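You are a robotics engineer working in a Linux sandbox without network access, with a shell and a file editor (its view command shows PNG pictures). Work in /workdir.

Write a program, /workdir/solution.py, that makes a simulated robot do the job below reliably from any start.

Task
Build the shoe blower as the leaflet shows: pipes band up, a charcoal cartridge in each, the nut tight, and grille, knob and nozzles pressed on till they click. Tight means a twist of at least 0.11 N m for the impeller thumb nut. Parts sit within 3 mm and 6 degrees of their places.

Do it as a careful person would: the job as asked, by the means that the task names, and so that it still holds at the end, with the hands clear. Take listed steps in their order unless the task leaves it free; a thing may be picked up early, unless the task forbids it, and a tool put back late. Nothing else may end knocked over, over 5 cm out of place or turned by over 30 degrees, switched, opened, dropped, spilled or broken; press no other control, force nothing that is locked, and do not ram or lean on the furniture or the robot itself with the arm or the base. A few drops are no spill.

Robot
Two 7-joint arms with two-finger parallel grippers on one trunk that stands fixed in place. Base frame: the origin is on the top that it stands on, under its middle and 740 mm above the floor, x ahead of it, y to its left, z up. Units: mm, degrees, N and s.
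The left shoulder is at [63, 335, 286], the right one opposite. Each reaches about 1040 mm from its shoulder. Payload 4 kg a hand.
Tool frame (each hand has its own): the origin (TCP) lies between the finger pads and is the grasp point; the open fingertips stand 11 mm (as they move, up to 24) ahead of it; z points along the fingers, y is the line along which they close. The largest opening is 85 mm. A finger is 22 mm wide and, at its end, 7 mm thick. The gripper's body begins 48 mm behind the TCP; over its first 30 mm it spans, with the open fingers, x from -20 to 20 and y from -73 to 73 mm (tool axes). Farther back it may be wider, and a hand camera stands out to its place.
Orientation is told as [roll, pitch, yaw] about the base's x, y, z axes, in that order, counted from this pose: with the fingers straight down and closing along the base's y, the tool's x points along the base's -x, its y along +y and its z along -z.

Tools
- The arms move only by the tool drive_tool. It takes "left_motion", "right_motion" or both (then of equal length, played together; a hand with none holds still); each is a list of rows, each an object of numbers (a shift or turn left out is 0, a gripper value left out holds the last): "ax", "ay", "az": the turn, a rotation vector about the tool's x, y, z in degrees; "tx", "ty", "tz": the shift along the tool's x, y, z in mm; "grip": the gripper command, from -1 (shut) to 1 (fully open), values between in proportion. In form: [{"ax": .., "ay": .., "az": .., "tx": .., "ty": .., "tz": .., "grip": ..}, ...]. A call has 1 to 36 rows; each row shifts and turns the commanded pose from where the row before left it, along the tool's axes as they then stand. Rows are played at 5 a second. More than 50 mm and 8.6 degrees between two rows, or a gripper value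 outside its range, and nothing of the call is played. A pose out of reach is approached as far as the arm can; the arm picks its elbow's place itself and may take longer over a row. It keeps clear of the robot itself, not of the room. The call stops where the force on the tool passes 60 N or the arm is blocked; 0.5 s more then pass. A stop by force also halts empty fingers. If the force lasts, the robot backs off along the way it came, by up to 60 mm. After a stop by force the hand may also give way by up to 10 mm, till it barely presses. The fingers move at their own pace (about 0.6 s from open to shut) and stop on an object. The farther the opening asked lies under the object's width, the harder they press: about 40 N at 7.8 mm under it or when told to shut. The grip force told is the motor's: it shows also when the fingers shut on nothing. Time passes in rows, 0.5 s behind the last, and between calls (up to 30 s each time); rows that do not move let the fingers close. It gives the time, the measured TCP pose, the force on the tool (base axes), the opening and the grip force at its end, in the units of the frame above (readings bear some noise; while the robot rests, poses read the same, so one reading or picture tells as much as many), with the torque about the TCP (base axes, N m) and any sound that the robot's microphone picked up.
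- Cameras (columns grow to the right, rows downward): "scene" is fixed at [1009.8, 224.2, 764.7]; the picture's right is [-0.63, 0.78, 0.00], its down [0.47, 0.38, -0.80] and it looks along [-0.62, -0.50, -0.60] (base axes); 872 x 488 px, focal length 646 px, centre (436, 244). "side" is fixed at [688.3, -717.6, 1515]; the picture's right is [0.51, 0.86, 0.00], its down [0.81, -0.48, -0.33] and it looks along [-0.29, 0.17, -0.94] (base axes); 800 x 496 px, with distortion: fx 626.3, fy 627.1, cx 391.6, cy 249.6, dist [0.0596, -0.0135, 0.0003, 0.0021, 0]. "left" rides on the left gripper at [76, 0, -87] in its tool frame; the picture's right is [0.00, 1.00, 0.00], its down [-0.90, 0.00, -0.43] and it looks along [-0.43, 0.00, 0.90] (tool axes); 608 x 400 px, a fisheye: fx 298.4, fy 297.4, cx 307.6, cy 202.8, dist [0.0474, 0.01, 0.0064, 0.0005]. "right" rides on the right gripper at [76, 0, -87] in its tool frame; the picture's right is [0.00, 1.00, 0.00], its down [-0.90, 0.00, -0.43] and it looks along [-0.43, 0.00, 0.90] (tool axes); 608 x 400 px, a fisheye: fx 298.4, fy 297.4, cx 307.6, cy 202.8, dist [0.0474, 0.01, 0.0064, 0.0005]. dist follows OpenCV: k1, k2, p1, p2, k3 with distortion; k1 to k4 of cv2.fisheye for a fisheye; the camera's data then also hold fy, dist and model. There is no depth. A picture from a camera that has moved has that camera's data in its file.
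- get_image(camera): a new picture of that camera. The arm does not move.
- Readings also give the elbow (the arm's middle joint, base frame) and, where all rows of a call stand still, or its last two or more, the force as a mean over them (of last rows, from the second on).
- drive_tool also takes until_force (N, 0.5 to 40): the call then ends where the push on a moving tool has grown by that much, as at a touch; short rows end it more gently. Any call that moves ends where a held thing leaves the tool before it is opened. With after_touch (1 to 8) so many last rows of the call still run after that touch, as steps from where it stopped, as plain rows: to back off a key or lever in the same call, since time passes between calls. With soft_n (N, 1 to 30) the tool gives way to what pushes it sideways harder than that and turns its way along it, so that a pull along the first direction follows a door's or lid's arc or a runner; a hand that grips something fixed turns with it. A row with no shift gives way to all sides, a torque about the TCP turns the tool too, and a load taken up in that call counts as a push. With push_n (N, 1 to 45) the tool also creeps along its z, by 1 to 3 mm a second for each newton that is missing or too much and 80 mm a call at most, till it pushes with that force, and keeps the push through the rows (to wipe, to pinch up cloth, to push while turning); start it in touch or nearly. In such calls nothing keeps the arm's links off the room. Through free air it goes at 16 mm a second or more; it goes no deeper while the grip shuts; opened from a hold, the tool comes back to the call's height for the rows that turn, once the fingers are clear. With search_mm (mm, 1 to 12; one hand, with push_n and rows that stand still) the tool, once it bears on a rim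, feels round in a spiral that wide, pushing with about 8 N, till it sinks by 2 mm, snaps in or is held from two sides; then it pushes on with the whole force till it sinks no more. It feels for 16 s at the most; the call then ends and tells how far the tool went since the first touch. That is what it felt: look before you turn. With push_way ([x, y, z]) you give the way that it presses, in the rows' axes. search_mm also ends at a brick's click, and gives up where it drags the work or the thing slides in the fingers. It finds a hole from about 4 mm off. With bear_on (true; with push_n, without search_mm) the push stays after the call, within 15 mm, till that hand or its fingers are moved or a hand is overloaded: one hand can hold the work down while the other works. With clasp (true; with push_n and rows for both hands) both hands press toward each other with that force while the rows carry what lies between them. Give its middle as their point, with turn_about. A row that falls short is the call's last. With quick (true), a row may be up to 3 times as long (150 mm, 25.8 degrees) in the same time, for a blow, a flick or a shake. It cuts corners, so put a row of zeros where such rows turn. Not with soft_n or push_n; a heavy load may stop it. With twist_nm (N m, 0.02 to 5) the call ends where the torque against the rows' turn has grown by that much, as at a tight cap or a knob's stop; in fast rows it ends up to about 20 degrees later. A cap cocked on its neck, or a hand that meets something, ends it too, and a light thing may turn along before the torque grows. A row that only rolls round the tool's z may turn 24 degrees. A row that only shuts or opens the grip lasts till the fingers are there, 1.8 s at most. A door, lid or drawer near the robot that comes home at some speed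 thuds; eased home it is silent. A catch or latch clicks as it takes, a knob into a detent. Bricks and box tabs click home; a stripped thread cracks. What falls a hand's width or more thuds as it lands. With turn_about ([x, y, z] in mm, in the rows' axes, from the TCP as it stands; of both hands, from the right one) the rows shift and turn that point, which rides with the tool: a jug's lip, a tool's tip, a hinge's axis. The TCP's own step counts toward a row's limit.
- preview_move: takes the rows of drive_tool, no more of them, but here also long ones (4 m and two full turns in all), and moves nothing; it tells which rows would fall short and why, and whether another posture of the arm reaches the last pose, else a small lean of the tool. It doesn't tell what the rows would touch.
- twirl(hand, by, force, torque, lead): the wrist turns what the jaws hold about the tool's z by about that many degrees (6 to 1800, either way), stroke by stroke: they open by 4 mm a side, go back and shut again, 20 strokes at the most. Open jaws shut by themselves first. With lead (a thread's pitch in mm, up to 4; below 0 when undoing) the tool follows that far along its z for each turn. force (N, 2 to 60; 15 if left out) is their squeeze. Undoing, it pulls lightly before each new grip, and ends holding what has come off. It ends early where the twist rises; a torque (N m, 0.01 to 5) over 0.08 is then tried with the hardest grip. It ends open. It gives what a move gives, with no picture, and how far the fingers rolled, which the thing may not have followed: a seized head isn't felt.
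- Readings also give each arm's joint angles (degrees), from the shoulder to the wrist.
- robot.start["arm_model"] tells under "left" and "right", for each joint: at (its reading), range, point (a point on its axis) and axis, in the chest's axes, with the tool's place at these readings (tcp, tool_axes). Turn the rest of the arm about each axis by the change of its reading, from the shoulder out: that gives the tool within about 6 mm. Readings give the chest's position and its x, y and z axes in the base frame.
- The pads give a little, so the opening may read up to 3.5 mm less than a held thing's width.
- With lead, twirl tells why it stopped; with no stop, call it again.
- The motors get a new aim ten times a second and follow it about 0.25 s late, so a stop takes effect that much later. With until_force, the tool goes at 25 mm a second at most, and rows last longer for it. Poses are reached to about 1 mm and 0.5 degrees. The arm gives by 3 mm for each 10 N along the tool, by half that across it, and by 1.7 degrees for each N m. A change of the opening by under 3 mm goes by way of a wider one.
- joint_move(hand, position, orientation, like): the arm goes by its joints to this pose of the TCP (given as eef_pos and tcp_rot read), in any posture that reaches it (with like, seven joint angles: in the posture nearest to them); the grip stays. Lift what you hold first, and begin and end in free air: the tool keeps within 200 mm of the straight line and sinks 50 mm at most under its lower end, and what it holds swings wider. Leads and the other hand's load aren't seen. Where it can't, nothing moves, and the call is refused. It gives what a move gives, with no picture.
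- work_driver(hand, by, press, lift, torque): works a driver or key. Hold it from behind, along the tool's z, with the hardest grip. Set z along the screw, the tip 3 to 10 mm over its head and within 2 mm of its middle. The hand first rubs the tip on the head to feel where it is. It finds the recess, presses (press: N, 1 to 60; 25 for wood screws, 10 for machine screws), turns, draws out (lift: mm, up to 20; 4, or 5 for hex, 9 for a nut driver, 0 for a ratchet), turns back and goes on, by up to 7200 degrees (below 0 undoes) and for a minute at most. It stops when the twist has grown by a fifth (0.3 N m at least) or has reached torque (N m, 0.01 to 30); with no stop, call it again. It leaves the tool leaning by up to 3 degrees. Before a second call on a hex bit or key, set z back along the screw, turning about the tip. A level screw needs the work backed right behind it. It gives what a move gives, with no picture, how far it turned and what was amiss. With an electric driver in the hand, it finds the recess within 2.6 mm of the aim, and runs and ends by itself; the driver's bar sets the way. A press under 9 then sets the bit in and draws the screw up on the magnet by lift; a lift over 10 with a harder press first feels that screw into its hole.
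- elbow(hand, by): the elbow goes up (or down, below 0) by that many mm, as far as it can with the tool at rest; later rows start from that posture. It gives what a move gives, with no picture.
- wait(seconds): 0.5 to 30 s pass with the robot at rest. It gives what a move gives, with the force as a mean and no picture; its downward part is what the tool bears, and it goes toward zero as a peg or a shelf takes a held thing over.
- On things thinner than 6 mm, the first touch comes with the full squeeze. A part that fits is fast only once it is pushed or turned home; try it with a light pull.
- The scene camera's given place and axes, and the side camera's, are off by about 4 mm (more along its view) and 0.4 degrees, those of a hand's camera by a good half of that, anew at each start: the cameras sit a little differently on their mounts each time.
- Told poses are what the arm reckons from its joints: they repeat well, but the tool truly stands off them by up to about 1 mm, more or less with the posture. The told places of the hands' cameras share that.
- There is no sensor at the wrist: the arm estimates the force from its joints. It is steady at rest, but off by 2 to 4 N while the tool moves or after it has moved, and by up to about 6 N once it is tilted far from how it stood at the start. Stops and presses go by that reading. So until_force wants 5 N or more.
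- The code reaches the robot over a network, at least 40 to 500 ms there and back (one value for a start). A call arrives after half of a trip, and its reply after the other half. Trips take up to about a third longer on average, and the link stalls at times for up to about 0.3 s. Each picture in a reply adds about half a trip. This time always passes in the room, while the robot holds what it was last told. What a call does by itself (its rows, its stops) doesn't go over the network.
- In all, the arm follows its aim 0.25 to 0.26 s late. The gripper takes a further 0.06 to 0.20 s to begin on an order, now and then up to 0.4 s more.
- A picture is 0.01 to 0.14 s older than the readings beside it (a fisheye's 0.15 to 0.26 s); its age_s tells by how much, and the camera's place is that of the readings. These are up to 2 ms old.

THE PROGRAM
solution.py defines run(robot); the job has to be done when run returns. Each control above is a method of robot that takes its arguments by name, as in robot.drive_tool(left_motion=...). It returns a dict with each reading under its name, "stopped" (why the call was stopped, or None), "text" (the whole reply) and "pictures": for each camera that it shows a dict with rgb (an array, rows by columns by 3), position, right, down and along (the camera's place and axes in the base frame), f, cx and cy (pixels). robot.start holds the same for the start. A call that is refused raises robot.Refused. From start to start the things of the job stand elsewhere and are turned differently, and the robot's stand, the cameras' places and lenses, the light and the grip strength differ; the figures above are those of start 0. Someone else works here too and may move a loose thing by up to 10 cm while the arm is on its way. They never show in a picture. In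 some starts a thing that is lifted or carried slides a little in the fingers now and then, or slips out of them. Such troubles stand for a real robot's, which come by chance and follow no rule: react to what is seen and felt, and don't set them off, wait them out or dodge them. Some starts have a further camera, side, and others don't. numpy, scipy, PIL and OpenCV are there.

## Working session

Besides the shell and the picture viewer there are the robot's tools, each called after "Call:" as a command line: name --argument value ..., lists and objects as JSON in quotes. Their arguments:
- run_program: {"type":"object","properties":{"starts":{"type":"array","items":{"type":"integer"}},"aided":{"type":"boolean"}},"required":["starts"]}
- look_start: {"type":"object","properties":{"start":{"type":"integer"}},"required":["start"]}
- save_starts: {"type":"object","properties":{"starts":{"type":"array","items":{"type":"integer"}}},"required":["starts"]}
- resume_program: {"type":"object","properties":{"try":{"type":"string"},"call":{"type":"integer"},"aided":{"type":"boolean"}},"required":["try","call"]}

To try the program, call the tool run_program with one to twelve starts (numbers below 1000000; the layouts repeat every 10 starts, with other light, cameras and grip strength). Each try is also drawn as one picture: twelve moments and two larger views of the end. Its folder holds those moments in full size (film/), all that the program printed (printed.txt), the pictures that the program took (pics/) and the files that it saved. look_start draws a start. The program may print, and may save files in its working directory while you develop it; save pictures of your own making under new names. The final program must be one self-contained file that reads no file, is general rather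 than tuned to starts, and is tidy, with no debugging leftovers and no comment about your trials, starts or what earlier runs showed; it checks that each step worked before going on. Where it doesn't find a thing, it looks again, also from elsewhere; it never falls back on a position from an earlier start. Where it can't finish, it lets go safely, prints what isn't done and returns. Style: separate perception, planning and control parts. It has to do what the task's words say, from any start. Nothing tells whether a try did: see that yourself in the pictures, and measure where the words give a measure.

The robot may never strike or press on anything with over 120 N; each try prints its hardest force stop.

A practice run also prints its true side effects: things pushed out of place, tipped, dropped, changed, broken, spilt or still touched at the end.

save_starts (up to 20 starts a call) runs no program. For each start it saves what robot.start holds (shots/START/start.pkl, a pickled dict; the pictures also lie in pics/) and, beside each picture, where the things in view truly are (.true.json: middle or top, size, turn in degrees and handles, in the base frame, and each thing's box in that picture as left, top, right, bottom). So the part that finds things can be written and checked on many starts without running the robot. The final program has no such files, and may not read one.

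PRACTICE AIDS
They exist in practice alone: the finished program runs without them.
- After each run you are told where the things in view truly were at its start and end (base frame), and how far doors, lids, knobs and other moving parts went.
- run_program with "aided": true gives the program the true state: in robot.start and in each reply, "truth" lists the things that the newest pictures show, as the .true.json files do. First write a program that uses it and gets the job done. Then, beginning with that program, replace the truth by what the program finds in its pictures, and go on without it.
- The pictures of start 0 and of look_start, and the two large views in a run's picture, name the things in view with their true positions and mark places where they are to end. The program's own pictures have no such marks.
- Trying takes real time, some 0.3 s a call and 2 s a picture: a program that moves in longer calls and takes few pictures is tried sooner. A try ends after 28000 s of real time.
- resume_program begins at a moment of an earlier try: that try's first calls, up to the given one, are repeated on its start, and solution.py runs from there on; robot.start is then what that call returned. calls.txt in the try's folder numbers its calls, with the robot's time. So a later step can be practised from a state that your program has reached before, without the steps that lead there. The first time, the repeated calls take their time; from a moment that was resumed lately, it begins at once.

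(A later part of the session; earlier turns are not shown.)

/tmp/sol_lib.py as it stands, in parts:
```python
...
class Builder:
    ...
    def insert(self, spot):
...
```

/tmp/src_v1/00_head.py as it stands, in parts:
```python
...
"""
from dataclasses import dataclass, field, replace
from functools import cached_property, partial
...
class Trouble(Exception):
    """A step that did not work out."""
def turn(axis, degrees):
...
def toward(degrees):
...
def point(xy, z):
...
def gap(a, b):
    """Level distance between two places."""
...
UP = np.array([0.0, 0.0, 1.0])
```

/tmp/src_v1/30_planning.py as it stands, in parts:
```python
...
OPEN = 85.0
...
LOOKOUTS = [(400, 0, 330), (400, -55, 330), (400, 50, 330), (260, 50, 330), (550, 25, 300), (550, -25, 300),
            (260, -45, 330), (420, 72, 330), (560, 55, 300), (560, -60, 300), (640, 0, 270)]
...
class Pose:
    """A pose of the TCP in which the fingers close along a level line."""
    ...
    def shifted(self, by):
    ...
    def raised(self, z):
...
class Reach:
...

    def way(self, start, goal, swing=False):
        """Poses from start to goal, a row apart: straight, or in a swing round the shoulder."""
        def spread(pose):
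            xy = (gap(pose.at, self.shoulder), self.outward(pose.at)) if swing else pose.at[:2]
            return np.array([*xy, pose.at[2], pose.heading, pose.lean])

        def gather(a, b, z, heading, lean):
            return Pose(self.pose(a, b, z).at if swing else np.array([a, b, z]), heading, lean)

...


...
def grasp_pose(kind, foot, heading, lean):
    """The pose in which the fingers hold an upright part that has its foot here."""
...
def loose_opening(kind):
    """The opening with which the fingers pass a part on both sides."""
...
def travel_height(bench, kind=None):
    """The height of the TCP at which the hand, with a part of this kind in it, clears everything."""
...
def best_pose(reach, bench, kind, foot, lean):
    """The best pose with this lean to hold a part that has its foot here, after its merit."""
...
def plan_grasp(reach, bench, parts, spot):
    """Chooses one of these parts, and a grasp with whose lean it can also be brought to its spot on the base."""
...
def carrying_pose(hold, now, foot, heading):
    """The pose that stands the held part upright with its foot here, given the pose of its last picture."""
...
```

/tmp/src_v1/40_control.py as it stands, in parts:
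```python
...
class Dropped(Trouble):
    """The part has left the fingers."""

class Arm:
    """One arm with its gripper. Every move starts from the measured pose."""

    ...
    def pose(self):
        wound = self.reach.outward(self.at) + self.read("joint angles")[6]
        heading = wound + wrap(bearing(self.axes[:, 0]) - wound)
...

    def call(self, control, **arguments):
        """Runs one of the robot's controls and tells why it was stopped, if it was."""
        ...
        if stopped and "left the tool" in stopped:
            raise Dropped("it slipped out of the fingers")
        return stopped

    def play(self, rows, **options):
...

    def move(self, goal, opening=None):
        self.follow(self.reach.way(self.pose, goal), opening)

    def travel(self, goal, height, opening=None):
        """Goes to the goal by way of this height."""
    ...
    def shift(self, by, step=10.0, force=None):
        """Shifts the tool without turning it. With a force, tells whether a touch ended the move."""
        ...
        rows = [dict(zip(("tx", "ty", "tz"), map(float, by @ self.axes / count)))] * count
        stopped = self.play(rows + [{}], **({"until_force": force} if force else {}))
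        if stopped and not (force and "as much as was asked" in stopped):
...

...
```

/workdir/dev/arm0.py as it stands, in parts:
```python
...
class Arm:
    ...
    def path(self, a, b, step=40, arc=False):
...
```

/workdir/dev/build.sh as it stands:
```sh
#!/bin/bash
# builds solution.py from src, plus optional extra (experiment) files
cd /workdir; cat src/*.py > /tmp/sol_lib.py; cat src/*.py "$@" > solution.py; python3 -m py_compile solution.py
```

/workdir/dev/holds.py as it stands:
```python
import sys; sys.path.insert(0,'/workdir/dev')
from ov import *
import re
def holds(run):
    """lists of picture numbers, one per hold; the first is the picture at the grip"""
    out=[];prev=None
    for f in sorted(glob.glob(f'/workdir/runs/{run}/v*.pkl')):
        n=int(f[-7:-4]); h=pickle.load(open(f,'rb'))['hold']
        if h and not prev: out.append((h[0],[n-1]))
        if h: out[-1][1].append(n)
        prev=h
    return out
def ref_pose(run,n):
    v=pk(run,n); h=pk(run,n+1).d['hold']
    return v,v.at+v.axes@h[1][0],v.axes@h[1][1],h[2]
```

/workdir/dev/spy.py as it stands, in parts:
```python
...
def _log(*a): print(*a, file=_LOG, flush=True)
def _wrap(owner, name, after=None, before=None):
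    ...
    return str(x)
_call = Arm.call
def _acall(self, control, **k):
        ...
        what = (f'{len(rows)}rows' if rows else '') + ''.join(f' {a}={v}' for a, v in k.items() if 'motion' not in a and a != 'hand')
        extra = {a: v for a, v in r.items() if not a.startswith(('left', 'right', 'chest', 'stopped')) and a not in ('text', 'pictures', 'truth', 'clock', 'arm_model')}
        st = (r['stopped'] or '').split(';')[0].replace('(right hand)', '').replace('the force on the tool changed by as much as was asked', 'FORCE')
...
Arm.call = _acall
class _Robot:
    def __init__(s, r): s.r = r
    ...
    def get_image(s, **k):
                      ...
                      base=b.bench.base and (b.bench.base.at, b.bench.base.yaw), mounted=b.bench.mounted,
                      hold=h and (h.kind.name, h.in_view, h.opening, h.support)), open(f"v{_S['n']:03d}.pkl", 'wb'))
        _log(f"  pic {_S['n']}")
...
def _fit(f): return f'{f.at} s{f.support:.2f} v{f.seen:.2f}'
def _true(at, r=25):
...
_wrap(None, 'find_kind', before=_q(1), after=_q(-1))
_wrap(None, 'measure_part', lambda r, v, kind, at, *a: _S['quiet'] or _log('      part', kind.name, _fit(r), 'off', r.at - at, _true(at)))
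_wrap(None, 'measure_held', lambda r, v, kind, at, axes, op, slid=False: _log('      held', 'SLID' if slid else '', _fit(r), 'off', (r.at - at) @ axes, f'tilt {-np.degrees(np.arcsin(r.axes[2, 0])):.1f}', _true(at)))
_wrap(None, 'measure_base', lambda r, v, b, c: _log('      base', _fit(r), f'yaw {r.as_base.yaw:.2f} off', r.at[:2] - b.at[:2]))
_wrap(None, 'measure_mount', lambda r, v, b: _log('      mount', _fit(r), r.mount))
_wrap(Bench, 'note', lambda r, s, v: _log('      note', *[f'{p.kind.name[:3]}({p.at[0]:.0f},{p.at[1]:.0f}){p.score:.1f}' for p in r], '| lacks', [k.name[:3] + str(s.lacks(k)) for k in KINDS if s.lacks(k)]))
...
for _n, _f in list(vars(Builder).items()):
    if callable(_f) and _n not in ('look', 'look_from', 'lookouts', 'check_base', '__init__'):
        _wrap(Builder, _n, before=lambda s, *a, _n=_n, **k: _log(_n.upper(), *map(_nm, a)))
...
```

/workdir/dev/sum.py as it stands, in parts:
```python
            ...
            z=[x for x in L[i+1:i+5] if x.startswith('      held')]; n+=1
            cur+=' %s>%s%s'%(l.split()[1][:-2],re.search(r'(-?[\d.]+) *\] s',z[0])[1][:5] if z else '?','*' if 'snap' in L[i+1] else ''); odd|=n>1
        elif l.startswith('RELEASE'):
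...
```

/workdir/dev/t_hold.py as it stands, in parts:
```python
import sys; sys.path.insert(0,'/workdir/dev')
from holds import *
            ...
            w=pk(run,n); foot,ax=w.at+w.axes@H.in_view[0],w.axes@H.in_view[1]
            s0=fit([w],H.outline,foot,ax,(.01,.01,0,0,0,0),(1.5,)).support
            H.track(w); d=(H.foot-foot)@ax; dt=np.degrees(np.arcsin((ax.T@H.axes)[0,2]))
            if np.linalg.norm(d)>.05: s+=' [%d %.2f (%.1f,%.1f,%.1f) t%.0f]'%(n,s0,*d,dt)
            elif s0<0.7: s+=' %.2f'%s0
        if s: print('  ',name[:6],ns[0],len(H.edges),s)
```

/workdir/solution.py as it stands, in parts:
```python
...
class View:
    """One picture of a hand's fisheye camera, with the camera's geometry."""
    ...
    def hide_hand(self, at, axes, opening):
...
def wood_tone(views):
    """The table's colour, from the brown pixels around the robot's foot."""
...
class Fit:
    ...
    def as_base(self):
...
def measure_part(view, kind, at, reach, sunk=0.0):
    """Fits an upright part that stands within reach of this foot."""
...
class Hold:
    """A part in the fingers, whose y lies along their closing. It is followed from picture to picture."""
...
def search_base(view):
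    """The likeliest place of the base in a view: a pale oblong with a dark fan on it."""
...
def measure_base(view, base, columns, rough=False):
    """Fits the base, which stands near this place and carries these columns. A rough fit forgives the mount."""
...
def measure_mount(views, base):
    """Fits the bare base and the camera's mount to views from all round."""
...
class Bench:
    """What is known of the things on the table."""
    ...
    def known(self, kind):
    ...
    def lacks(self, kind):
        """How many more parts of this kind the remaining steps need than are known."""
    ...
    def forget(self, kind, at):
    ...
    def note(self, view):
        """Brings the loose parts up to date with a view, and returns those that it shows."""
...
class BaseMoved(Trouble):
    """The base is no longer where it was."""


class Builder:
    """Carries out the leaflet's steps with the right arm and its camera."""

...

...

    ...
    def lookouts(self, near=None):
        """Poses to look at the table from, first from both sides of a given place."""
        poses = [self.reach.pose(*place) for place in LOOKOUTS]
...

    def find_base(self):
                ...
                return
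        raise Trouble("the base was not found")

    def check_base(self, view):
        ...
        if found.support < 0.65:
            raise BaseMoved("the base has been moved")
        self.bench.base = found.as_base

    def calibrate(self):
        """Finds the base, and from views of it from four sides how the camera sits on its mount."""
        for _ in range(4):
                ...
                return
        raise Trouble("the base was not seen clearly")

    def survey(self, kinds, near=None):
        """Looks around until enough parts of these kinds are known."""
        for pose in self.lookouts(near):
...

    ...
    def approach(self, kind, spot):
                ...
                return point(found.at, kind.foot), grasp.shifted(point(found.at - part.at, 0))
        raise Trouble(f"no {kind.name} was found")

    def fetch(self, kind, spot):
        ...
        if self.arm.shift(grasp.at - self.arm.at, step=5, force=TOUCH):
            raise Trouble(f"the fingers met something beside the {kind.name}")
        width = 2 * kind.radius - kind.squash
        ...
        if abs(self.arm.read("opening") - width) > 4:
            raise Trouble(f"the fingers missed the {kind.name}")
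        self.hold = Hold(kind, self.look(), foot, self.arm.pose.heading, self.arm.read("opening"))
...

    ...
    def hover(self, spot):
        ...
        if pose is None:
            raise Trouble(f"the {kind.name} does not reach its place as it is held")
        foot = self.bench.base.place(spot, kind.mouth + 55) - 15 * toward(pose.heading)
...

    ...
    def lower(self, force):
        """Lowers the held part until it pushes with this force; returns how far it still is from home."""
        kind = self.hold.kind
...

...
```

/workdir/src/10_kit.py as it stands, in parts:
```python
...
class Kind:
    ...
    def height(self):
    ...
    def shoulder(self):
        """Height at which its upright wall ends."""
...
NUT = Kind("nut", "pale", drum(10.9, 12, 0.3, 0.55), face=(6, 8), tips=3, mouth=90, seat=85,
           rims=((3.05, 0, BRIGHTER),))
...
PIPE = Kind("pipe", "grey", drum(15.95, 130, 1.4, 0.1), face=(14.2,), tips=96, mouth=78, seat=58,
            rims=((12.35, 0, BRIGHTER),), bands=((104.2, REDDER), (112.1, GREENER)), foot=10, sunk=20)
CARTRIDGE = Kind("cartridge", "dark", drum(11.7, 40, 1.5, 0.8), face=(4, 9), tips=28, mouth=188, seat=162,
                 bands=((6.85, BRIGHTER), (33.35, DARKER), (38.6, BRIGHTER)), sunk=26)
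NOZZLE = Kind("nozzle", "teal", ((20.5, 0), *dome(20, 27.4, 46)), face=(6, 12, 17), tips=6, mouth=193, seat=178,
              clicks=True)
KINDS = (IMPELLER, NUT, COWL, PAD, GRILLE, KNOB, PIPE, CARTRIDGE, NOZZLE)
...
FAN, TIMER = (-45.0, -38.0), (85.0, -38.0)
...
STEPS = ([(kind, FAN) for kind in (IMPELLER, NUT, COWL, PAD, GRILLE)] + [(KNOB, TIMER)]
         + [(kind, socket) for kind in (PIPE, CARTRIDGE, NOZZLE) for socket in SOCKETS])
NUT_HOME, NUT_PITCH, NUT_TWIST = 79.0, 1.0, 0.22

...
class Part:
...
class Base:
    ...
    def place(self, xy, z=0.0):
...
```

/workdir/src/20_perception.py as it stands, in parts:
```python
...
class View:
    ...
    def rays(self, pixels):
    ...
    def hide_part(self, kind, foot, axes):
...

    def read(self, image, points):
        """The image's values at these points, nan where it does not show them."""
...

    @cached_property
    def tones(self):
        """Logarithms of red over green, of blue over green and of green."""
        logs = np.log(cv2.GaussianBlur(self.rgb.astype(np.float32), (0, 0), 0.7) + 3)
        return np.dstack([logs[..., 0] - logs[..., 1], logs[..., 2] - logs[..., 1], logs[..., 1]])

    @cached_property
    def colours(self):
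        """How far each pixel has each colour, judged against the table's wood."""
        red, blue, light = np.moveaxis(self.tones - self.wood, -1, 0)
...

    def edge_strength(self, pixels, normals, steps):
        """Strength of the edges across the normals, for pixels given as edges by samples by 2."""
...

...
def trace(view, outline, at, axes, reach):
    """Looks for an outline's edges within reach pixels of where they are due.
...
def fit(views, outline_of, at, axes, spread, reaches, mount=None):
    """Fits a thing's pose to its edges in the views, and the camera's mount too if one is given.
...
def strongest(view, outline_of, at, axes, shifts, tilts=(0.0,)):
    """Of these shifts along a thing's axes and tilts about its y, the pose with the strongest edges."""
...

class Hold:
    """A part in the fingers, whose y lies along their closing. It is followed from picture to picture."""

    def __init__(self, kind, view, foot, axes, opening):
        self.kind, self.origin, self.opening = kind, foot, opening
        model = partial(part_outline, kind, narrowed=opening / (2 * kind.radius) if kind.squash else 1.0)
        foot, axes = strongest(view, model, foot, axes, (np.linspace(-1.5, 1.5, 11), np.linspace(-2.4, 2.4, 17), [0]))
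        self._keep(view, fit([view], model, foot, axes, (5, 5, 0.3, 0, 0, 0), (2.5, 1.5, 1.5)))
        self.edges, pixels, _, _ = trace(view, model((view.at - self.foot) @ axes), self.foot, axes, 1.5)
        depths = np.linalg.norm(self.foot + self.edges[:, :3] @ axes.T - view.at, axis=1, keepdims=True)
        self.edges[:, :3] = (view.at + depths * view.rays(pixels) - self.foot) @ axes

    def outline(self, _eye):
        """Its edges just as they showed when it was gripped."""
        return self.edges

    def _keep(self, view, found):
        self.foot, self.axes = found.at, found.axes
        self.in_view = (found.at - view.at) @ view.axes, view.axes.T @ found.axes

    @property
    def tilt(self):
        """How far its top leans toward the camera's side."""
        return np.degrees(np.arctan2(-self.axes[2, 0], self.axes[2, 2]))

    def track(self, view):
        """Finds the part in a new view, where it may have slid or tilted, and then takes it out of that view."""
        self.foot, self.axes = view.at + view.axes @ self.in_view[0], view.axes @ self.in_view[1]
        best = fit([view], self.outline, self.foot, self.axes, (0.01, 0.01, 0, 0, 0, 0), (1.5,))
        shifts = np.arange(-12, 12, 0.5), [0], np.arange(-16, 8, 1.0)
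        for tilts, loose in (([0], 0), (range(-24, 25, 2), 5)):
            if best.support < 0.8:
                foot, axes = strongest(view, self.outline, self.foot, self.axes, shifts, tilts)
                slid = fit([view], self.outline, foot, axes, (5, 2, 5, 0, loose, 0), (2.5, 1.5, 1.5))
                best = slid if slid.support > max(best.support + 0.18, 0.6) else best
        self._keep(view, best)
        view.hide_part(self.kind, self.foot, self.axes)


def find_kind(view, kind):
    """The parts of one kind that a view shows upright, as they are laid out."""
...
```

```bash
cd /workdir && cat > dev/ed.py <<'E'
def sub(s,a,b):
    assert s.count(a)==1,(s.count(a),a); return s.replace(a,b)
def between(s,a,b,new):
    i=s.index(a); j=s.index(b,i) if b else len(s); return s[:i]+new+s[j:]
E
python3 - <<'E'
import sys; sys.path.insert(0,'dev')
from ed import *
p='src/20_perception.py'; s=open(p).read()
s=sub(s,'''    def edge_strength(''','''    @cached_property
    def texture(self):
        """The way that the edges run at each pixel, whichever side is the brighter."""
        du, dv = self.slopes
        doubled = np.dstack([(du ** 2 - dv ** 2).mean(-1), (2 * du * dv).mean(-1)])
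        size = np.sqrt(np.linalg.norm(doubled, axis=-1, keepdims=True)) + 4
        return doubled * np.minimum(size, 12) / size ** 2

    def edge_strength(''')
s=between(s,'class Hold:','def find_kind','''class Hold:
    """A part in the fingers, whose y lies along their closing. It is followed from picture to picture."""

    def __init__(self, kind, view, foot, axes, opening):
        self.kind, self.origin, self.opening = kind, foot, opening
        model = partial(part_outline, kind, narrowed=opening / (2 * kind.radius) if kind.squash else 1.0)
        foot, axes = strongest(view, model, foot, axes, (np.linspace(-1.5, 1.5, 11), np.linspace(-2.4, 2.4, 17), [0]))
        found = fit([view], model, foot, axes, (5, 5, 0.3, 0, 0, 0), (2.5, 1.5, 1.5))
        self.edges, pixels, _, _ = trace(view, model((view.at - found.at) @ axes), found.at, axes, 1.5)
        depths = np.linalg.norm(found.at + self.edges[:, :3] @ axes.T - view.at, axis=1, keepdims=True)
        self.edges[:, :3] = (view.at + depths * view.rays(pixels) - found.at) @ axes
        self._keep(view, found)

    def outline(self, _eye):
        """Its edges just as they showed when it was gripped."""
        return self.edges

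    @property
    def tilt(self):
        """How far its top leans toward the camera's side."""
        return np.degrees(np.arctan2(-self.axes[2, 0], self.axes[2, 2]))

    def _keep(self, view, found):
        """Keeps its pose in a view, and the looks of its upper and its lower half in the picture."""
        self.foot, self.axes = found.at, found.axes
        self.in_view = (found.at - view.at) @ view.axes, view.axes.T @ found.axes
        free = view.free.copy()
        view.hide_part(self.kind, self.foot, self.axes)
        pixels = np.argwhere(free[:-8] > view.free[:-8])
        self.halves = [(half, view.texture[tuple(half.T)]) for half in np.array_split(pixels, 2)]

    def _shifted(self, view):
        """Whether either half looks more like itself two or more pixels up or down the picture."""
        rows = np.arange(-8, 9)
        for half, texture in self.halves:
            likeness = (view.texture[half[:, 0] + rows[:, None], half[:, 1]] * texture).sum((1, 2))
            if abs(rows[likeness.argmax()]) >= 2:
                return True
        return False

    def track(self, view):
        """Finds the part in a new view, where it may have slid or tilted, and then takes it out of that view."""
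        self.foot, self.axes = view.at + view.axes @ self.in_view[0], view.axes @ self.in_view[1]
        if self._shifted(view):
            best = fit([view], self.outline, self.foot, self.axes, (0.01, 0.01, 0, 0, 0, 0), (1.5,))
            along, down, level = np.arange(-12, 12, 0.5), np.arange(-16, 8, 0.8), np.zeros(1)
            for xs, tilts in ((level, level), (along, level), (along, np.arange(-24, 25, 2))):
                foot, axes = strongest(view, self.outline, self.foot, self.axes, (xs, level, down), tilts)
                slid = fit([view], self.outline, foot, axes, (xs.max(), 2, 5, 0, tilts.max(), 0), (2.5, 1.5, 1.5))
                best = slid if slid.support > max(best.support + 0.15, 0.5) else best
            self._keep(view, best)
        view.hide_part(self.kind, self.foot, self.axes)


''')
open(p,'w').write(s)
s=open('dev/t_hold.py').read()
s=s.replace("s0=fit([w],H.outline,foot,ax,(.01,.01,0,0,0,0),(1.5,)).support","s0=H._shifted(w)").replace("elif s0<0.7: s+=' %.2f'%s0","elif s0: s+=' %d'%n")
open('dev/t_hold.py','w').write(s)
E
dev/build.sh dev/spy.py; time python3 dev/t_hold.py 012_start7 013_start0 013_start1 013_start2 013_start3
```

```text
012_start7
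   cowl 35 115  40 [44 1.00 (-0.7,0.0,-0.1) t0]
013_start0
   nozzle 161 64  [174 1.00 (-0.3,0.0,0.9) t5]
   nozzle 254 61  [262 1.00 (-0.9,0.0,-1.9) t-0]
   nozzle 315 66  [318 1.00 (0.0,-0.1,-0.5) t-0]
013_start1
   cowl 35 130  39
   pipe 100 145  103 104
013_start2
   cowl 30 128  34
   filter 38 49  [41 1.00 (7.0,-0.0,9.6) t-11] [44 1.00 (3.9,-0.0,1.7) t-14]
013_start3
   filter 44 60  [48 1.00 (-0.0,-0.0,1.0) t0] [52 1.00 (0.0,-0.0,1.5) t0] [78 1.00 (-6.6,0.1,-4.2) t0]
real	0m24.134s
user	0m23.861s
sys	0m0.893s
```

```bash
cd /workdir && python3 - <<'E'
import sys; sys.path.insert(0,'dev')
from ed import *
p='src/20_perception.py'; s=open(p).read()
s=between(s,'    def _keep(self, view, found):','def find_kind','''    def _keep(self, view, found):
        """Keeps its pose in a view and its looks in the picture, and takes it out of that view."""
        self.foot, self.axes = found.at, found.axes
        self.in_view = (found.at - view.at) @ view.axes, view.axes.T @ found.axes
        free = view.free.copy()
        view.hide_part(self.kind, self.foot, self.axes)
        self.pixels = np.nonzero(free[:-8] > view.free[:-8])
        self.looks = view.texture[self.pixels]

    def _shifted(self, view):
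        """Whether it looks more like itself two or more pixels up or down the picture."""
        (rows, columns), shifts = self.pixels, np.arange(-8, 9)
        likeness = (view.texture[rows + shifts[:, None], columns] * self.looks).sum((1, 2))
        return abs(shifts[likeness.argmax()]) >= 2

    def track(self, view):
        """Finds the part in a new view, where it may have slid or tilted, and takes it out of that view."""
        self.foot, self.axes = view.at + view.axes @ self.in_view[0], view.axes @ self.in_view[1]
        best = fit([view], self.outline, self.foot, self.axes, (0.01, 0.01, 0, 0, 0, 0), (1.5,))
        if self._shifted(view) or (self.kind is PIPE and best.support < 0.75):
            along, down, none = np.arange(-12, 12, 0.5), np.arange(-16, 8, 0.8), np.zeros(1)
            for xs, tilts in ((none, none), (along, none), (along, np.arange(-24, 25, 2))):
                foot, axes = strongest(view, self.outline, self.foot, self.axes, (xs, none, down), tilts)
                slid = fit([view], self.outline, foot, axes, (xs.max(), 2, 5, 0, tilts.max(), 0), (2.5, 1.5, 1.5))
                best = slid if slid.support > max(best.support + 0.15, 0.5) else best
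            self._keep(view, best)
        else:
            view.hide_part(self.kind, self.foot, self.axes)


''')
open(p,'w').write(s)
E
dev/build.sh dev/spy.py; time python3 dev/t_hold.py 012_start7 013_start0 013_start1 013_start2 013_start3
```

```text
012_start7
013_start0
013_start1
013_start2
   filter 38 49  [44 1.00 (8.8,-0.0,9.5) t-24]
013_start3
   filter 44 60  [52 1.00 (-0.0,-0.1,2.5) t0]
   pipe 111 140  [112 0.00 (-0.0,-0.0,0.6) t-0]
real	0m28.589s
user	0m28.336s
sys	0m1.503s
```

```bash
cd /workdir && python3 - <<'E'
import sys; sys.path.insert(0,'dev')
from ed import *
p='src/30_planning.py'; s=open(p).read()
s+='''

def plan_stroke(reach, foot):
    """The poses of one clockwise stroke round the nut; near the shoulder the wrist has to lean outward."""
    for lean, arc in product((0, 8, 16, 24), (90, 60, 37.5)):
        rolls = np.arange(arc, -arc - 1, -7.5)
        poses = [grasp_pose(NUT, foot, reach.outward(foot) + roll, lean) for roll in rolls]
        if all(map(reach.allows, poses)):
            return poses
    raise Trouble("the nut is out of reach")


class Aim:
    """Where a mouth is likeliest to be, given the places at which a part did not go in."""

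    def __init__(self, guess):
        steps = np.arange(-3.5, 3.6, 0.1)
        self.places = point(guess, 0) + list(product(steps, steps, [0]))
        self.odds = self._near(guess, 0.85)

    def _near(self, at, spread):
        return np.exp(-((self.places - point(at, 0)) ** 2).sum(1) / (2 * spread ** 2))

    def missed(self, at):
        self.odds *= 1 - 0.75 * self._near(at, 0.65)

    @property
    def best(self):
        return self.places[self.odds.argmax()]
'''
open(p,'w').write(s)

p='src/40_control.py'; s=open(p).read()
s=sub(s,'''class Arm:''','''class Stuck(Trouble):
    """The arm does not get on from its posture."""


class Arm:''')
s=sub(s,'''        wound = self.reach.outward(self.at) + self.read("joint angles")[6]''','''        wound = self.reach.outward(self.at) + self.read("joint angles")[6] * (1 if self.side == "right" else -1)''')
s=between(s,'    def call(self','    def move(self','''    def play(self, rows, **limit):
        """Plays these rows; tells whether the given limit of force or twist ended them."""
        self.reading = self.robot.drive_tool(**{f"{self.side}_motion": rows}, **limit)
        self.sounds.append(str(self.reading.get("heard") or ""))
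        stopped = self.reading["stopped"]
        if stopped and "left the tool" in stopped:
            raise Dropped("it slipped out of the fingers")
        if "out of reach" in self.reading["text"]:
            raise Stuck("the arm fell short of its pose")
        if stopped and not (limit and "asked" in stopped):
            raise Trouble(f"the arm was {stopped}")
        return bool(stopped)

    def follow(self, poses, opening=None, **limit):
        """Goes through these poses and comes to rest; tells whether the limit ended the move."""
        at, axes, rows = self.at, self.axes, []
        for pose in poses + poses[-1:]:
            turned = Rotation.from_matrix(axes.T @ pose.axes).as_rotvec(degrees=True)
            rows.append(dict(zip(("tx", "ty", "tz", "ax", "ay", "az"),
                                 map(float, [*(pose.at - at) @ axes, *turned]))))
            at, axes = pose.at, pose.axes
        if opening is not None:
            rows[0]["grip"] = opening / 42.5 - 1
        return any(self.play(rows[first:first + 36], **limit) for first in range(0, len(rows), 36))

''')
s=between(s,'        stopped = self.play(rows + [{}]',None,'''        return self.play(rows + [{}], **({"until_force": force} if force else {}))

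    def grip(self, opening, settle=0):
        self.play([{"grip": opening / 42.5 - 1}] + [{}] * settle)

    def holds(self, opening):
        """Whether the fingers still press on something of this width."""
        return self.read("opening") > opening - 4 and self.read("grasp_force") > 1.5

    def reset(self, pose):
        """Goes by the joints to this pose, in a posture like the one that the arm began in."""
        angles = Rotation.from_matrix(pose.axes @ np.diag([-1.0, 1.0, -1.0])).as_euler("xyz", degrees=True)
        like = [*self.robot.start[f"{self.side}_joint angles"][:6], 0.0]
        try:
            self.reading = self.robot.joint_move(hand=self.side, position=pose.at.tolist(),
                                                 orientation=angles.tolist(), like=like)
        except self.robot.Refused as refusal:
            raise Trouble(f"the arm is stuck: {refusal}") from refusal
''')
open(p,'w').write(s)
E
cat > src/50_job.py <<'E'


# ------------------------------------------------------------------ The job

TOUCH = 9.0                      # the push that counts as a touch
PRESSES = (15.0, 22.0, 30.0)     # the pushes that are tried in turn on a part that has to click


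class BaseMoved(Trouble):
    """The base is no longer where it was."""


class Missing(Trouble):
    """A thing was looked for everywhere in vain."""


class Builder:
    """Carries out the leaflet's steps with the right arm and its camera."""

    def __init__(self, robot):
        self.robot, self.arm, self.bench = robot, Arm(robot, "right"), Bench()
        self.reach, self.mount, self.wood, self.hold = self.arm.reach, np.zeros(6), None, None
        self.tight = False

    # Looking

    def look(self):
        if self.hold and not self.arm.holds(self.hold.opening):
            raise Dropped("it slipped out of the fingers")
        view = View(self.robot.get_image(camera="right")["pictures"]["right"], self.mount, self.wood)
        view.hide_hand(self.arm.at, self.arm.axes, self.arm.read("opening"))
        if self.wood is None:
            self.wood = view.wood = wood_tone([view])
        if self.hold:
            self.hold.track(view)
        return view

    @property
    def safe_height(self):
        return travel_height(self.bench, self.hold and self.hold.kind)

    def look_from(self, pose):
        self.arm.travel(pose, self.safe_height, None if self.hold else OPEN)
        return self.look()

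    def lookouts(self, near=None):
        """Poses to look at the table from, first from both sides of a given place."""
        poses = [self.reach.pose(*place) for place in LOOKOUTS]
        if near is not None:
            distance = np.clip(gap(near, self.reach.shoulder), 220, 580)
            poses[:0] = [self.reach.pose(distance, self.reach.outward(near), 270, roll) for roll in (0, 130)]
        return [pose.raised(self.safe_height) for pose in poses]

    def find_base(self):
        for pose in self.lookouts(self.bench.base and self.bench.base.at):
            view = self.look_from(pose)
            found = measure_base(view, search_base(view), self.bench.mounted, rough=True)
            if found.support > 0.6 and found.seen > 0.55:
                self.bench.base = found.as_base
                return
        raise Missing("the base was not found")

    def check_base(self, view, spot, glance=False):
        """Makes sure that the base has stayed, and takes over its new fit; of a glance only a good one."""
        found = measure_base(view, self.bench.base, self.bench.mounted)
        if glance and found.seen < 0.2:
            return
        if found.support < 0.5 or gap(found.as_base.place(spot), self.bench.base.place(spot)) > 8:
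            raise BaseMoved("the base has been moved")
        if found.support > 0.8 or not glance:
            self.bench.base = found.as_base

    def calibrate(self):
        """Finds the base, and from views of it from four sides how the camera sits on its mount."""
        self.find_base()
        middle = self.bench.base.at
        distance, outward = np.clip(gap(middle, self.reach.shoulder), 150, 560), self.reach.outward(middle)
        poses = [self.reach.pose(distance, outward, 200, roll) for roll in (-135, -45, 45, 135)]
        views = [self.look_from(self.reach.lifted(pose)) for pose in poses]
        found = measure_mount(views, self.bench.base)
        if found.support < 0.8:
            raise Trouble("the base was not seen clearly")
        self.bench.base, self.mount, self.wood = found.as_base, found.mount, wood_tone(views)

    def survey(self, kinds, near=None):
        """Looks around until enough parts of these kinds are known."""
        for pose in self.lookouts(near):
            if all(self.bench.lacks(kind) <= 0 for kind in kinds):
                return
            self.bench.note(self.look_from(pose))

    # Picking up

    def approach(self, kind, spot):
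        """Brings the open fingers just over a part of this kind; returns its foot and the grasp."""
        near = self.arm.at
        for _ in range(8):
            if not self.bench.known(kind):
                self.survey([kind], near)
            if not self.bench.known(kind):
                break
            part, first = plan_grasp(self.reach, self.bench, self.bench.known(kind), spot)
            near, top = part.at, part.at[2] + kind.height
            seen = self.bench.note(self.look_from(first.raised(top + 80)))
            same = [other for other in seen if other.kind is kind and gap(other.at, near) < 15]
            if not same:
                self.bench.forget(kind, near)
                continue
            part, grasp = plan_grasp(self.reach, self.bench, same, spot)
            turned = np.abs(grasp.axes - first.axes).max() > 0.2
            self.arm.travel(grasp.raised(top + 36), self.safe_height * turned, loose_opening(kind))
            found = measure_part(self.look(), kind, part.at, 4.5)
            if found.support > 0.45:
                return point(found.at, part.at[2]), grasp.shifted(point(found.at - part.at, 0))
        raise Missing(f"no {kind.name} was found")

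    def fetch(self, kind, spot):
        foot, grasp = self.approach(kind, spot)
        if gap(grasp.at, self.arm.at) > 0.8:
            self.arm.shift(point(grasp.at - self.arm.at, 0))
        if self.arm.shift(grasp.at - self.arm.at, step=5, force=TOUCH):
            raise Trouble(f"the fingers met something beside the {kind.name}")
        width = 2 * kind.radius - kind.squash
        self.arm.grip(width if kind.squash else 0, settle=6 if kind.squash else 1)
        if not self.arm.holds(width) or self.arm.read("opening") > width + 4:
            raise Trouble(f"the fingers missed the {kind.name}")
        self.hold = Hold(kind, self.look(), foot, turn("z", self.arm.pose.heading), self.arm.read("opening"))
        self.bench.forget(kind, foot)
        if kind is PIPE:
            self.bench.pegs.append((*foot[:2], 11, 0, 55))
        self.arm.shift(55 * UP, step=10)
        self.look()

    def release(self):
        kind, self.hold = self.hold.kind, None
        self.arm.grip(loose_opening(kind))
        self.arm.shift((kind.height - kind.tips + 25) * UP, step=20)

    def put_back(self):
        """Stands the held part where it came from."""
        hold, heading = self.hold, self.reach.outward(self.hold.origin)
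        self.look_from(carrying_pose(hold, self.arm.pose, hold.origin + 55 * UP, heading))
        self.arm.shift(point(hold.origin - hold.foot, 0))
        self.arm.shift((hold.origin[2] - hold.foot[2] - 1) * UP, step=5, force=TOUCH)
        self.release()
        self.bench.loose.append(Part(hold.kind, hold.origin))

    # Putting in place

    def mouth_in(self, view, spot, guess):
        """Where the mouth for the held part stands. That of a pipe is measured on the pipe itself."""
        kind = self.hold.kind
        if kind not in (CARTRIDGE, NOZZLE):
            return self.bench.base.place(spot, kind.mouth)
        if kind is NOZZLE:
            view.hide_part(CARTRIDGE, point(guess, CARTRIDGE.seat + CARTRIDGE.sunk), np.eye(3))
        found = measure_part(view, PIPE, point(guess, PIPE.seat), 3, sunk=90)
        return point(found.at if found.support > 0.65 else guess, kind.mouth)

    def hover(self, spot):
        """Brings the held part high over its spot; returns where the mouth is."""
        hold, kind = self.hold, self.hold.kind
        if abs(hold.tilt) > 4 and kind is not PIPE:
            raise Trouble(f"the {kind.name} has tilted in the fingers")
        _, pose = best_pose(self.reach, self.bench, kind, self.bench.base.place(spot, kind.seat),
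                            self.arm.pose.lean - hold.tilt)
        if pose is None:
            raise Trouble(f"the {kind.name} does not reach its place as it is held")
        foot = self.bench.base.place(spot, kind.mouth + 55) - 15 * toward(pose.heading)
        view = self.look_from(carrying_pose(hold, self.arm.pose, foot, pose.heading))
        self.check_base(view, spot)
        return self.mouth_in(view, spot, self.bench.base.place(spot))

    def line_up(self, spot, mouth):
        """Stands the held part upright just over the mouth; returns where that is, as seen from there."""
        hold = self.hold
        for corrections in range(4):
            goal = mouth + (13 if hold.kind is NOZZLE else 7) * UP
            if abs(hold.tilt) > 4 and hold.kind is not PIPE:
                raise Trouble(f"the {hold.kind.name} has tilted in the fingers")
            if abs(hold.tilt) > 1.2:
                self.arm.move(carrying_pose(hold, self.arm.pose, goal, self.arm.pose.heading))
            elif gap(goal, hold.foot) > 0.3 + 0.2 * corrections or abs(goal[2] - hold.foot[2]) > 3:
                self.arm.shift(goal - hold.foot, step=15)
            else:
                break
            view = self.look()
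            self.check_base(view, spot, glance=True)
            mouth = self.mouth_in(view, spot, mouth)
        return mouth

    def lower(self, force):
        """Lowers the held part until it pushes with this force; returns how far it still is from home."""
        kind = self.hold.kind
        self.arm.shift((kind.seat - (0 if kind.squash else 10) - self.hold.foot[2]) * UP, step=2, force=force)
        self.look()
        if self.hold.foot[2] < kind.seat - 6:
            raise BaseMoved(f"the {kind.name} met nothing")
        return self.hold.foot[2] - kind.seat

    def push_home(self):
        """Tries the held part where it is; tells whether it went home, with a click if it has one."""
        self.arm.sounds.clear()
        left = self.lower(TOUCH)
        if not self.hold.kind.clicks:
            return left < 2.2
        for force in PRESSES:
            if left < 7 and "snap" not in "".join(self.arm.sounds):
                left = self.lower(force)
        return "snap" in "".join(self.arm.sounds)

    def insert(self, spot):
        """Lines the held part up and feels for the mouth with light touches until it is home."""
        hold = self.hold
        for _ in range(2):
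            aim = Aim(self.line_up(spot, self.hover(spot)))
            for _ in range(14):
                if self.push_home():
                    return
                aim.missed(hold.foot)
                self.arm.shift((hold.kind.mouth + 3 - hold.foot[2]) * UP)
                self.look()
                if abs(hold.tilt) > 1.2:
                    break
                self.arm.shift(point(aim.best - hold.foot, 0))
        raise Trouble(f"the {hold.kind.name} does not go in")

    def shows(self, view, kind, spot, z, within=3.0):
        """Whether a view shows a part of this kind on its spot, with its foot at this height."""
        due = self.bench.base.place(spot, z)
        found = measure_part(view, kind, due, 4.5, kind.sunk)
        return found.support > 0.45 and gap(found.at, due) < within

    def in_place(self, kind, spot):
        """Looks from two sides whether a part sits in its place."""
        for roll in (0, 100):
            foot = self.bench.base.place(spot, kind.seat)
            pose = Pose(foot + (kind.height + 55) * UP, self.reach.outward(foot) + roll)
            view = self.look_from(self.reach.lifted(pose.raised(self.safe_height)))
            self.check_base(view, spot)
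            if self.shows(view, kind, spot, kind.seat):
                return True
        return False

    def mount_part(self, kind, spot):
        if (kind, spot) not in self.bench.done:
            if not self.hold:
                self.fetch(kind, spot)
            self.insert(spot)
            self.bench.done.append((kind, spot))
            self.release()
            if self.shows(self.look(), kind, spot, kind.seat):
                return
        if not self.in_place(kind, spot):
            self.bench.done.pop()
            raise Dropped(f"the {kind.name} is not in its place")

    def tighten(self):
        """Turns the nut, which rests on the shaft, stroke by stroke until it has twice held against the twist."""
        stroke = plan_stroke(self.reach, self.bench.base.place(FAN, NUT_HOME))
        over = stroke[len(stroke) // 2].shifted(45 * UP)
        if gap(over.at, self.arm.at) > 10:
            self.look_from(over)
        self.arm.move(over, loose_opening(NUT))
        self.check_base(self.look(), FAN)
        stroke = plan_stroke(self.reach, self.bench.base.place(FAN, NUT_HOME))
        self.arm.move(stroke[0].shifted(20 * UP))
        if self.arm.shift(stroke[0].at - self.arm.at, step=4, force=TOUCH):
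            raise Trouble("the fingers met something beside the nut")
        arc, held = stroke[0].heading - stroke[-1].heading, 0
        for _ in range(int((NUT_TURNS + 2) * 360 / arc)):
            self.arm.grip(0)
            if not self.arm.holds(2 * NUT.radius):
                raise BaseMoved("the fingers missed the nut")
            held = held + 1 if self.arm.follow(stroke[1:], twist_nm=NUT_TWIST) else 0
            self.arm.grip(loose_opening(NUT))
            if held == 2:
                break
            self.arm.follow([pose for pose in stroke[::-1] if pose.heading > self.arm.pose.heading] or stroke[:1])
        self.arm.shift(35 * UP)
        view = self.look()
        self.check_base(view, FAN)
        self.tight = held == 2 and self.shows(view, NUT, FAN, NUT_HOME, within=2.0)
        if not self.tight:
            raise Trouble("the nut is not tight")

    # Dealing with troubles

    def back_out(self):
        """Takes the hand out of the work, empty."""
        if self.hold:
            self.put_back()
        else:
            self.arm.grip(min(self.arm.read("opening") + 10, OPEN))
            self.arm.shift(30 * UP)

    def unstick(self):
        """Takes the arm up and into an easy posture."""
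        pose = self.lookouts()[0]
        with suppress(Stuck):
            self.arm.shift(max(pose.at[2] - self.arm.at[2], 0) * UP, step=30)
        self.arm.reset(pose)
        self.back_out()

    def find_again(self):
        """Looks for a part that has fallen."""
        kind = STEPS[len(self.bench.done)][0]
        self.survey([kind], self.arm.at)

    def attempt(self, action):
        """Carries out an action; after a trouble it puts that right and begins the action again."""
        remedy = None
        for tries_left in range(9, -1, -1):
            try:
                if remedy:
                    remedy()
                return action()
            except Trouble as trouble:
                if isinstance(trouble, Dropped):
                    self.hold = None
                if isinstance(trouble, Missing) or not tries_left:
                    raise
                remedies = {BaseMoved: self.look_for_base, Dropped: self.find_again, Stuck: self.unstick}
                remedy = remedies.get(type(trouble), self.back_out)

    def look_for_base(self):
        if not self.hold:
            self.back_out()
        self.find_base()

    def build(self):
        idle = Arm(self.robot, "left")
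        idle.travel(idle.reach.pose(340, 45, 400, 60), 400)
        self.attempt(self.calibrate)
        self.attempt(partial(self.survey, KINDS))
        for kind, spot in STEPS:
            self.attempt(partial(self.mount_part, kind, spot))
            if kind is NUT:
                self.attempt(self.tighten)

    def leave(self):
        """Lets go of what the hand holds and takes it clear of the work."""
        with suppress(Trouble, self.robot.Refused):
            if self.hold:
                self.put_back()
        with suppress(Trouble, self.robot.Refused):
            self.arm.grip(min(self.arm.read("opening") + 14, OPEN))
            self.arm.travel(self.lookouts()[0], self.safe_height, OPEN)

    def left_undone(self):
        steps = [f"fit a {kind.name}" for kind, _ in STEPS[len(self.bench.done):]]
        return steps if self.tight else ["tighten the nut"] + steps


def run(robot):
    builder = Builder(robot)
    try:
        builder.build()
    except (Trouble, robot.Refused) as trouble:
        print(f"Stopped: {trouble}. Not done: {', '.join(builder.left_undone())}.")
    builder.leave()
E
python3 - <<'E'
import sys; sys.path.insert(0,'/workdir/dev')
from ed import *
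p='/workdir/src/00_head.py'; s=open(p).read()
s=sub(s,'from dataclasses','from contextlib import suppress\nfrom dataclasses'); open(p,'w').write(s)
p='/workdir/src/10_kit.py'; s=open(p).read()
s=sub(s,'NUT_HOME, NUT_PITCH, NUT_TWIST = 79.0, 1.0, 0.22','NUT_HOME, NUT_TURNS, NUT_TWIST = 79.0, 6, 0.2'); open(p,'w').write(s)
p='/workdir/src/30_planning.py'; s=open(p).read()
s=sub(s,'''    def way(self''','''    def lifted(self, pose):
        """The pose, raised as far as it takes to keep the wrist off the shoulder."""
        poses = (pose.shifted(rise * UP) for rise in range(0, 200, 10))
        return next(filter(self.allows, poses), pose)

    def way(self'''); open(p,'w').write(s)

p='/workdir/dev/spy.py'; s=open(p).read()
s=between(s,'_call = Arm.call','class _Robot','''_play = Arm.play
def _aplay(self, rows, **k):
    try: return _play(self, rows, **k)
    finally:
        r = self.reading; p = self.pose
        what = f'{len(rows)}rows' + ''.join(f' {a}={v}' for a, v in k.items())
        st = (r['stopped'] or '').split(';')[0].replace('(right hand)', '').replace('the force on the tool changed by as much as was asked', 'FORCE')
        _log(f"    t{r['clock']:.0f} {what} -> {self.at} h{p.heading:.0f} l{p.lean:.1f} F{self.read('ft_force')} Tz{self.read('torque')[2]} op{self.read('opening')}/{self.read('grasp_force')}", st, r.get('heard') or '')
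        if 'short' in r['text'] or 'reach' in r['text']: _log('    TEXT', [l for l in r['text'].split('\\n') if 'short' in l or 'reach' in l], self.read('joint angles'))
Arm.play = _aplay
''')
s=sub(s,"hold=h and (h.kind.name, h.in_view, h.opening, h.support)","hold=h and (h.kind.name, h.in_view, h.opening)")
s=between(s,"_wrap(None, 'measure_part'","_wrap(None, 'measure_mount'",'''_wrap(None, 'measure_part', lambda r, v, kind, at, *a, **k: _S['quiet'] or _log('      part', kind.name, _fit(r), 'off', r.at - at, _true(at)))
_track = Hold.track
def _htrack(h, v):
    foot, axes = v.at + v.axes @ h.in_view[0], v.axes @ h.in_view[1]; _track(h, v); d = (h.foot - foot) @ axes
    _log('      held', h.foot, f'tilt {h.tilt:.1f}', f'SLID {d}' if np.abs(d).max() > .05 else '', _true(h.foot, 8))
Hold.track = _htrack
_wrap(Hold, '__init__', lambda r, h, kind, v, foot, axes, op: _log('      grip', h.foot, 'off', (h.foot - foot) @ axes, len(h.edges)))
_wrap(None, 'measure_base', lambda r, v, b, c, **k: _log('      base', _fit(r), f'yaw {r.as_base.yaw:.2f} off', r.at[:2] - b.at[:2]))
''')
s=sub(s,"('look', 'look_from', 'lookouts', 'check_base', '__init__')","('look', 'look_from', 'lookouts', 'check_base', '__init__', 'mouth_in', 'shows', 'push_home', 'attempt')")
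open(p,'w').write(s)
p='/workdir/dev/sum.py'; s=open(p).read()
s=s.replace("DO_STEP","MOUNT_PART").replace(r"r'(-?[\d.]+) *\] s'",r"r'(-?[\d.]+) *\] tilt'")
s=sub(s,"        elif 'fingers rolled' in l: cur+=' tw%s'%re.search(r\"rolled': ([\\d-]+)\",l)[1]","        elif 'twist_nm' in l: cur+='!' if 'stopped' in l else '.'\n        elif 'SLID' in l: cur+=' SLID@%d'%pic; odd=True")
open(p,'w').write(s)
E
dev/build.sh dev/spy.py; python3 -c "import ast;ast.parse(open('solution.py').read())"; python3 dev/t_bench.py 2>&1 | tail -25; grep -h "twist\|torque" runs/0{07,08,09}*/log.txt | cut -c1-260 | head -5
```

```text
0 wood [ 0.01 -0.01 -0.02] Traceback (most recent call last):
  File "/workdir/dev/t_bench.py", line 8, in <module>
    b=Bench(); b.base,f=measure_base([V[2]],search_base(V[2]),[])
                        ~~~~~~~~~~~~^^^^^^^^^^^^^^^^^^^^^^^^^^^^^
  File "/tmp/sol_lib.py", line 638, in measure_base
    at, axes = strongest(view, outline, base.at, turn("z", base.yaw), (steps, steps, [0]))
               ~~~~~~~~~^^^^^^^^^^^^^^^^^^^^^^^^^^^^^^^^^^^^^^^^^^^^^^^^^^^^^^^^^^^^^^^^^^
  File "/tmp/sol_lib.py", line 498, in strongest
    outline = outline_of((view.at - at) @ axes)
                          ^^^^^^^
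AttributeError: 'list' object has no attribute 'at'
['stopped', 'text', 'clock', 'left_eef_pos', 'left_tcp_rot', 'left_ft_force', 'left_mean force', 'left_torque', 'left_opening', 'left_grasp_force', 'left_joint angles', 'left_elbow', 'right_eef_pos', 'right_tcp_rot', 'right_ft_force', 'right_mean force', 'righ
twirl0.15      t=324.4 at [ 501.3 -182.1  105.4] aim-at [-0.2  0.4  2.1] F [0.4, 0.2, -0.3] T [0.08, 0.15, 0.07] op 32.4 0.1 | the twist at the wrist rose to the torque asked for {'fingers rolled': 712.0, 'strokes': 6}
      TEXT clock: 324.4 / fingers rolled: 712.0 / strokes: 6 / stopped: the twist at the wrist rose to the torque asked for
twirl0.15      t=336.1 at [ 501.3 -182.4  105.2] aim-at [-0.2  0.7  2.3] F [-0.8, -0.8, 0.2] T [0.33, -0.02, -0.04] op 32.4 0.2 | the twist at the wrist rose to the torque asked for {'fingers rolled': 2.0, 'strokes': 2}
      TEXT clock: 336.1 / fingers rolled: 2.0 / strokes: 2 / stopped: the twist at the wrist rose to the torque asked for
```

```bash
cd /workdir && cat dev/t_bench.py | head -20; sed -i 's/b.base,f=measure_base(\[V\[2\]\],search_base(V\[2\]),\[\])/f=measure_base(V[2],search_base(V[2]),[],rough=True); b.base=f.as_base/' dev/t_bench.py; time python3 dev/t_bench.py 2>&1 | tail -25 | cut -c1-220; echo 'STEPS=STEPS[:2]' > /tmp/e1.py; dev/build.sh dev/spy.py /tmp/e1.py
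```

```text
import sys; sys.path.insert(0,'/workdir/dev')
from ev import *
for st in [0,11,2,13,4,15,6,17,8,19]:
    F=sorted(glob.glob(f'/workdir/runs/005_start{st}/pics/*right.png'))[1:]
    V=[view_of(f) for f in F[:8]]; w=wood_tone(V[2:3]); T=truth_of(st)
    print(st,'wood',w-wood_tone(V[1:4]),end=' ')
    for v in V: v.wood=w
    b=Bench(); b.base,f=measure_base([V[2]],search_base(V[2]),[])
    for n,i in enumerate((2,1,6,7,3,4,5)):
        b.note(V[i]); print(sum(max(b.lacks(k),0) for k in KINDS),end=' ')
    out=[]
    for p in b.loose:
        m=[t for t in T if NAMES.get(t['name']) is p.kind and gap(t['centre'],p.at)<12]
        out.append(f"{p.kind.name[:3]}{p.score:.1f}" if m or p.kind is NOZZLE else f"FALSE-{p.kind.name[:3]}({p.at[0]:.0f},{p.at[1]:.0f}){p.score:.1f}")
    print(*sorted(out))
0 wood [ 0.01 -0.01 -0.02] 8 6 6 1 0 0 0 car2.0 car2.0 car2.0 car2.0 cow2.0 fil2.0 gri1.8 imp2.0 kno1.5 noz1.0 noz2.0 noz2.0 noz2.0 nut1.0 pip1.7 pip1.9 pip2.0 pip2.0
11 wood [ 0.   -0.    0.02] 6 5 4 0 0 0 0 car2.0 car2.0 car2.0 car2.0 cow2.0 fil2.0 gri2.0 imp2.0 kno2.0 noz2.0 noz2.0 noz2.0 noz2.0 nut2.0 pip1.0 pip1.7 pip2.0 pip2.0
2 wood [ 0.   -0.   -0.02] 6 5 5 0 0 0 0 car2.0 car2.0 car2.0 car2.0 cow2.0 fil2.0 gri2.0 imp2.0 kno1.5 noz2.0 noz2.0 noz2.0 noz2.0 nut2.0 pip0.9 pip1.0 pip1.3 pip2.0
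13 wood [ 0.   -0.   -0.01] 6 4 4 0 0 0 0 car2.0 car2.0 car2.0 car2.0 cow2.0 fil2.0 gri2.0 imp2.0 kno1.1 noz1.7 noz2.0 noz2.0 noz2.0 nut2.0 pip1.3 pip1.8 pip2.0 pip2.0
4 wood [ 0.   -0.01  0.01] 7 5 5 0 0 0 0 car2.0 car2.0 car2.0 car2.0 cow2.0 fil2.0 gri2.0 imp2.0 kno2.0 noz2.0 noz2.0 noz2.0 noz2.0 nut2.0 pip0.9 pip0.9 pip1.5 pip2.0
15 wood [ 0.   -0.01  0.02] 7 5 5 1 0 0 0 car1.5 car1.9 car2.0 car2.0 cow2.0 fil2.0 gri2.0 imp2.0 kno1.8 noz0.0 noz2.0 noz2.0 noz2.0 noz2.0 nut2.0 pip0.8 pip2.0 pip2.0 pip2.0
6 wood [ 0.01 -0.01  0.02] 5 4 4 0 0 0 0 car2.0 car2.0 car2.0 car2.0 cow2.0 fil2.0 gri2.0 imp2.0 kno1.8 noz1.8 noz2.0 noz2.0 noz2.0 nut2.0 pip2.0 pip2.0 pip2.0 pip2.0
17 wood [-0.    0.    0.11] 12 12 10 2 0 0 0 car0.8 car1.7 car1.7 car2.0 cow2.0 fil2.0 gri2.0 imp2.0 kno1.6 noz1.0 noz1.6 noz2.0 noz2.0 nut2.0 pip0.1 pip1.8 pip2.0 pip2.0
8 wood [ 0.01 -0.01 -0.  ] 6 4 4 0 0 0 0 car1.6 car1.8 car2.0 car2.0 cow2.0 fil2.0 gri1.9 imp2.0 kno1.5 noz1.4 noz2.0 noz2.0 noz2.0 nut2.0 pip1.9 pip2.0 pip2.0 pip2.0
19 wood [-0.   -0.    0.03] 5 5 5 0 0 0 0 car2.0 car2.0 car2.0 car2.0 cow2.0 fil2.0 gri2.0 imp2.0 kno1.7 noz2.0 noz2.0 noz2.0 noz2.0 nut2.0 pip0.9 pip1.2 pip1.4 pip2.0
real	0m57.178s
user	0m59.518s
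sys	0m0.248s
```

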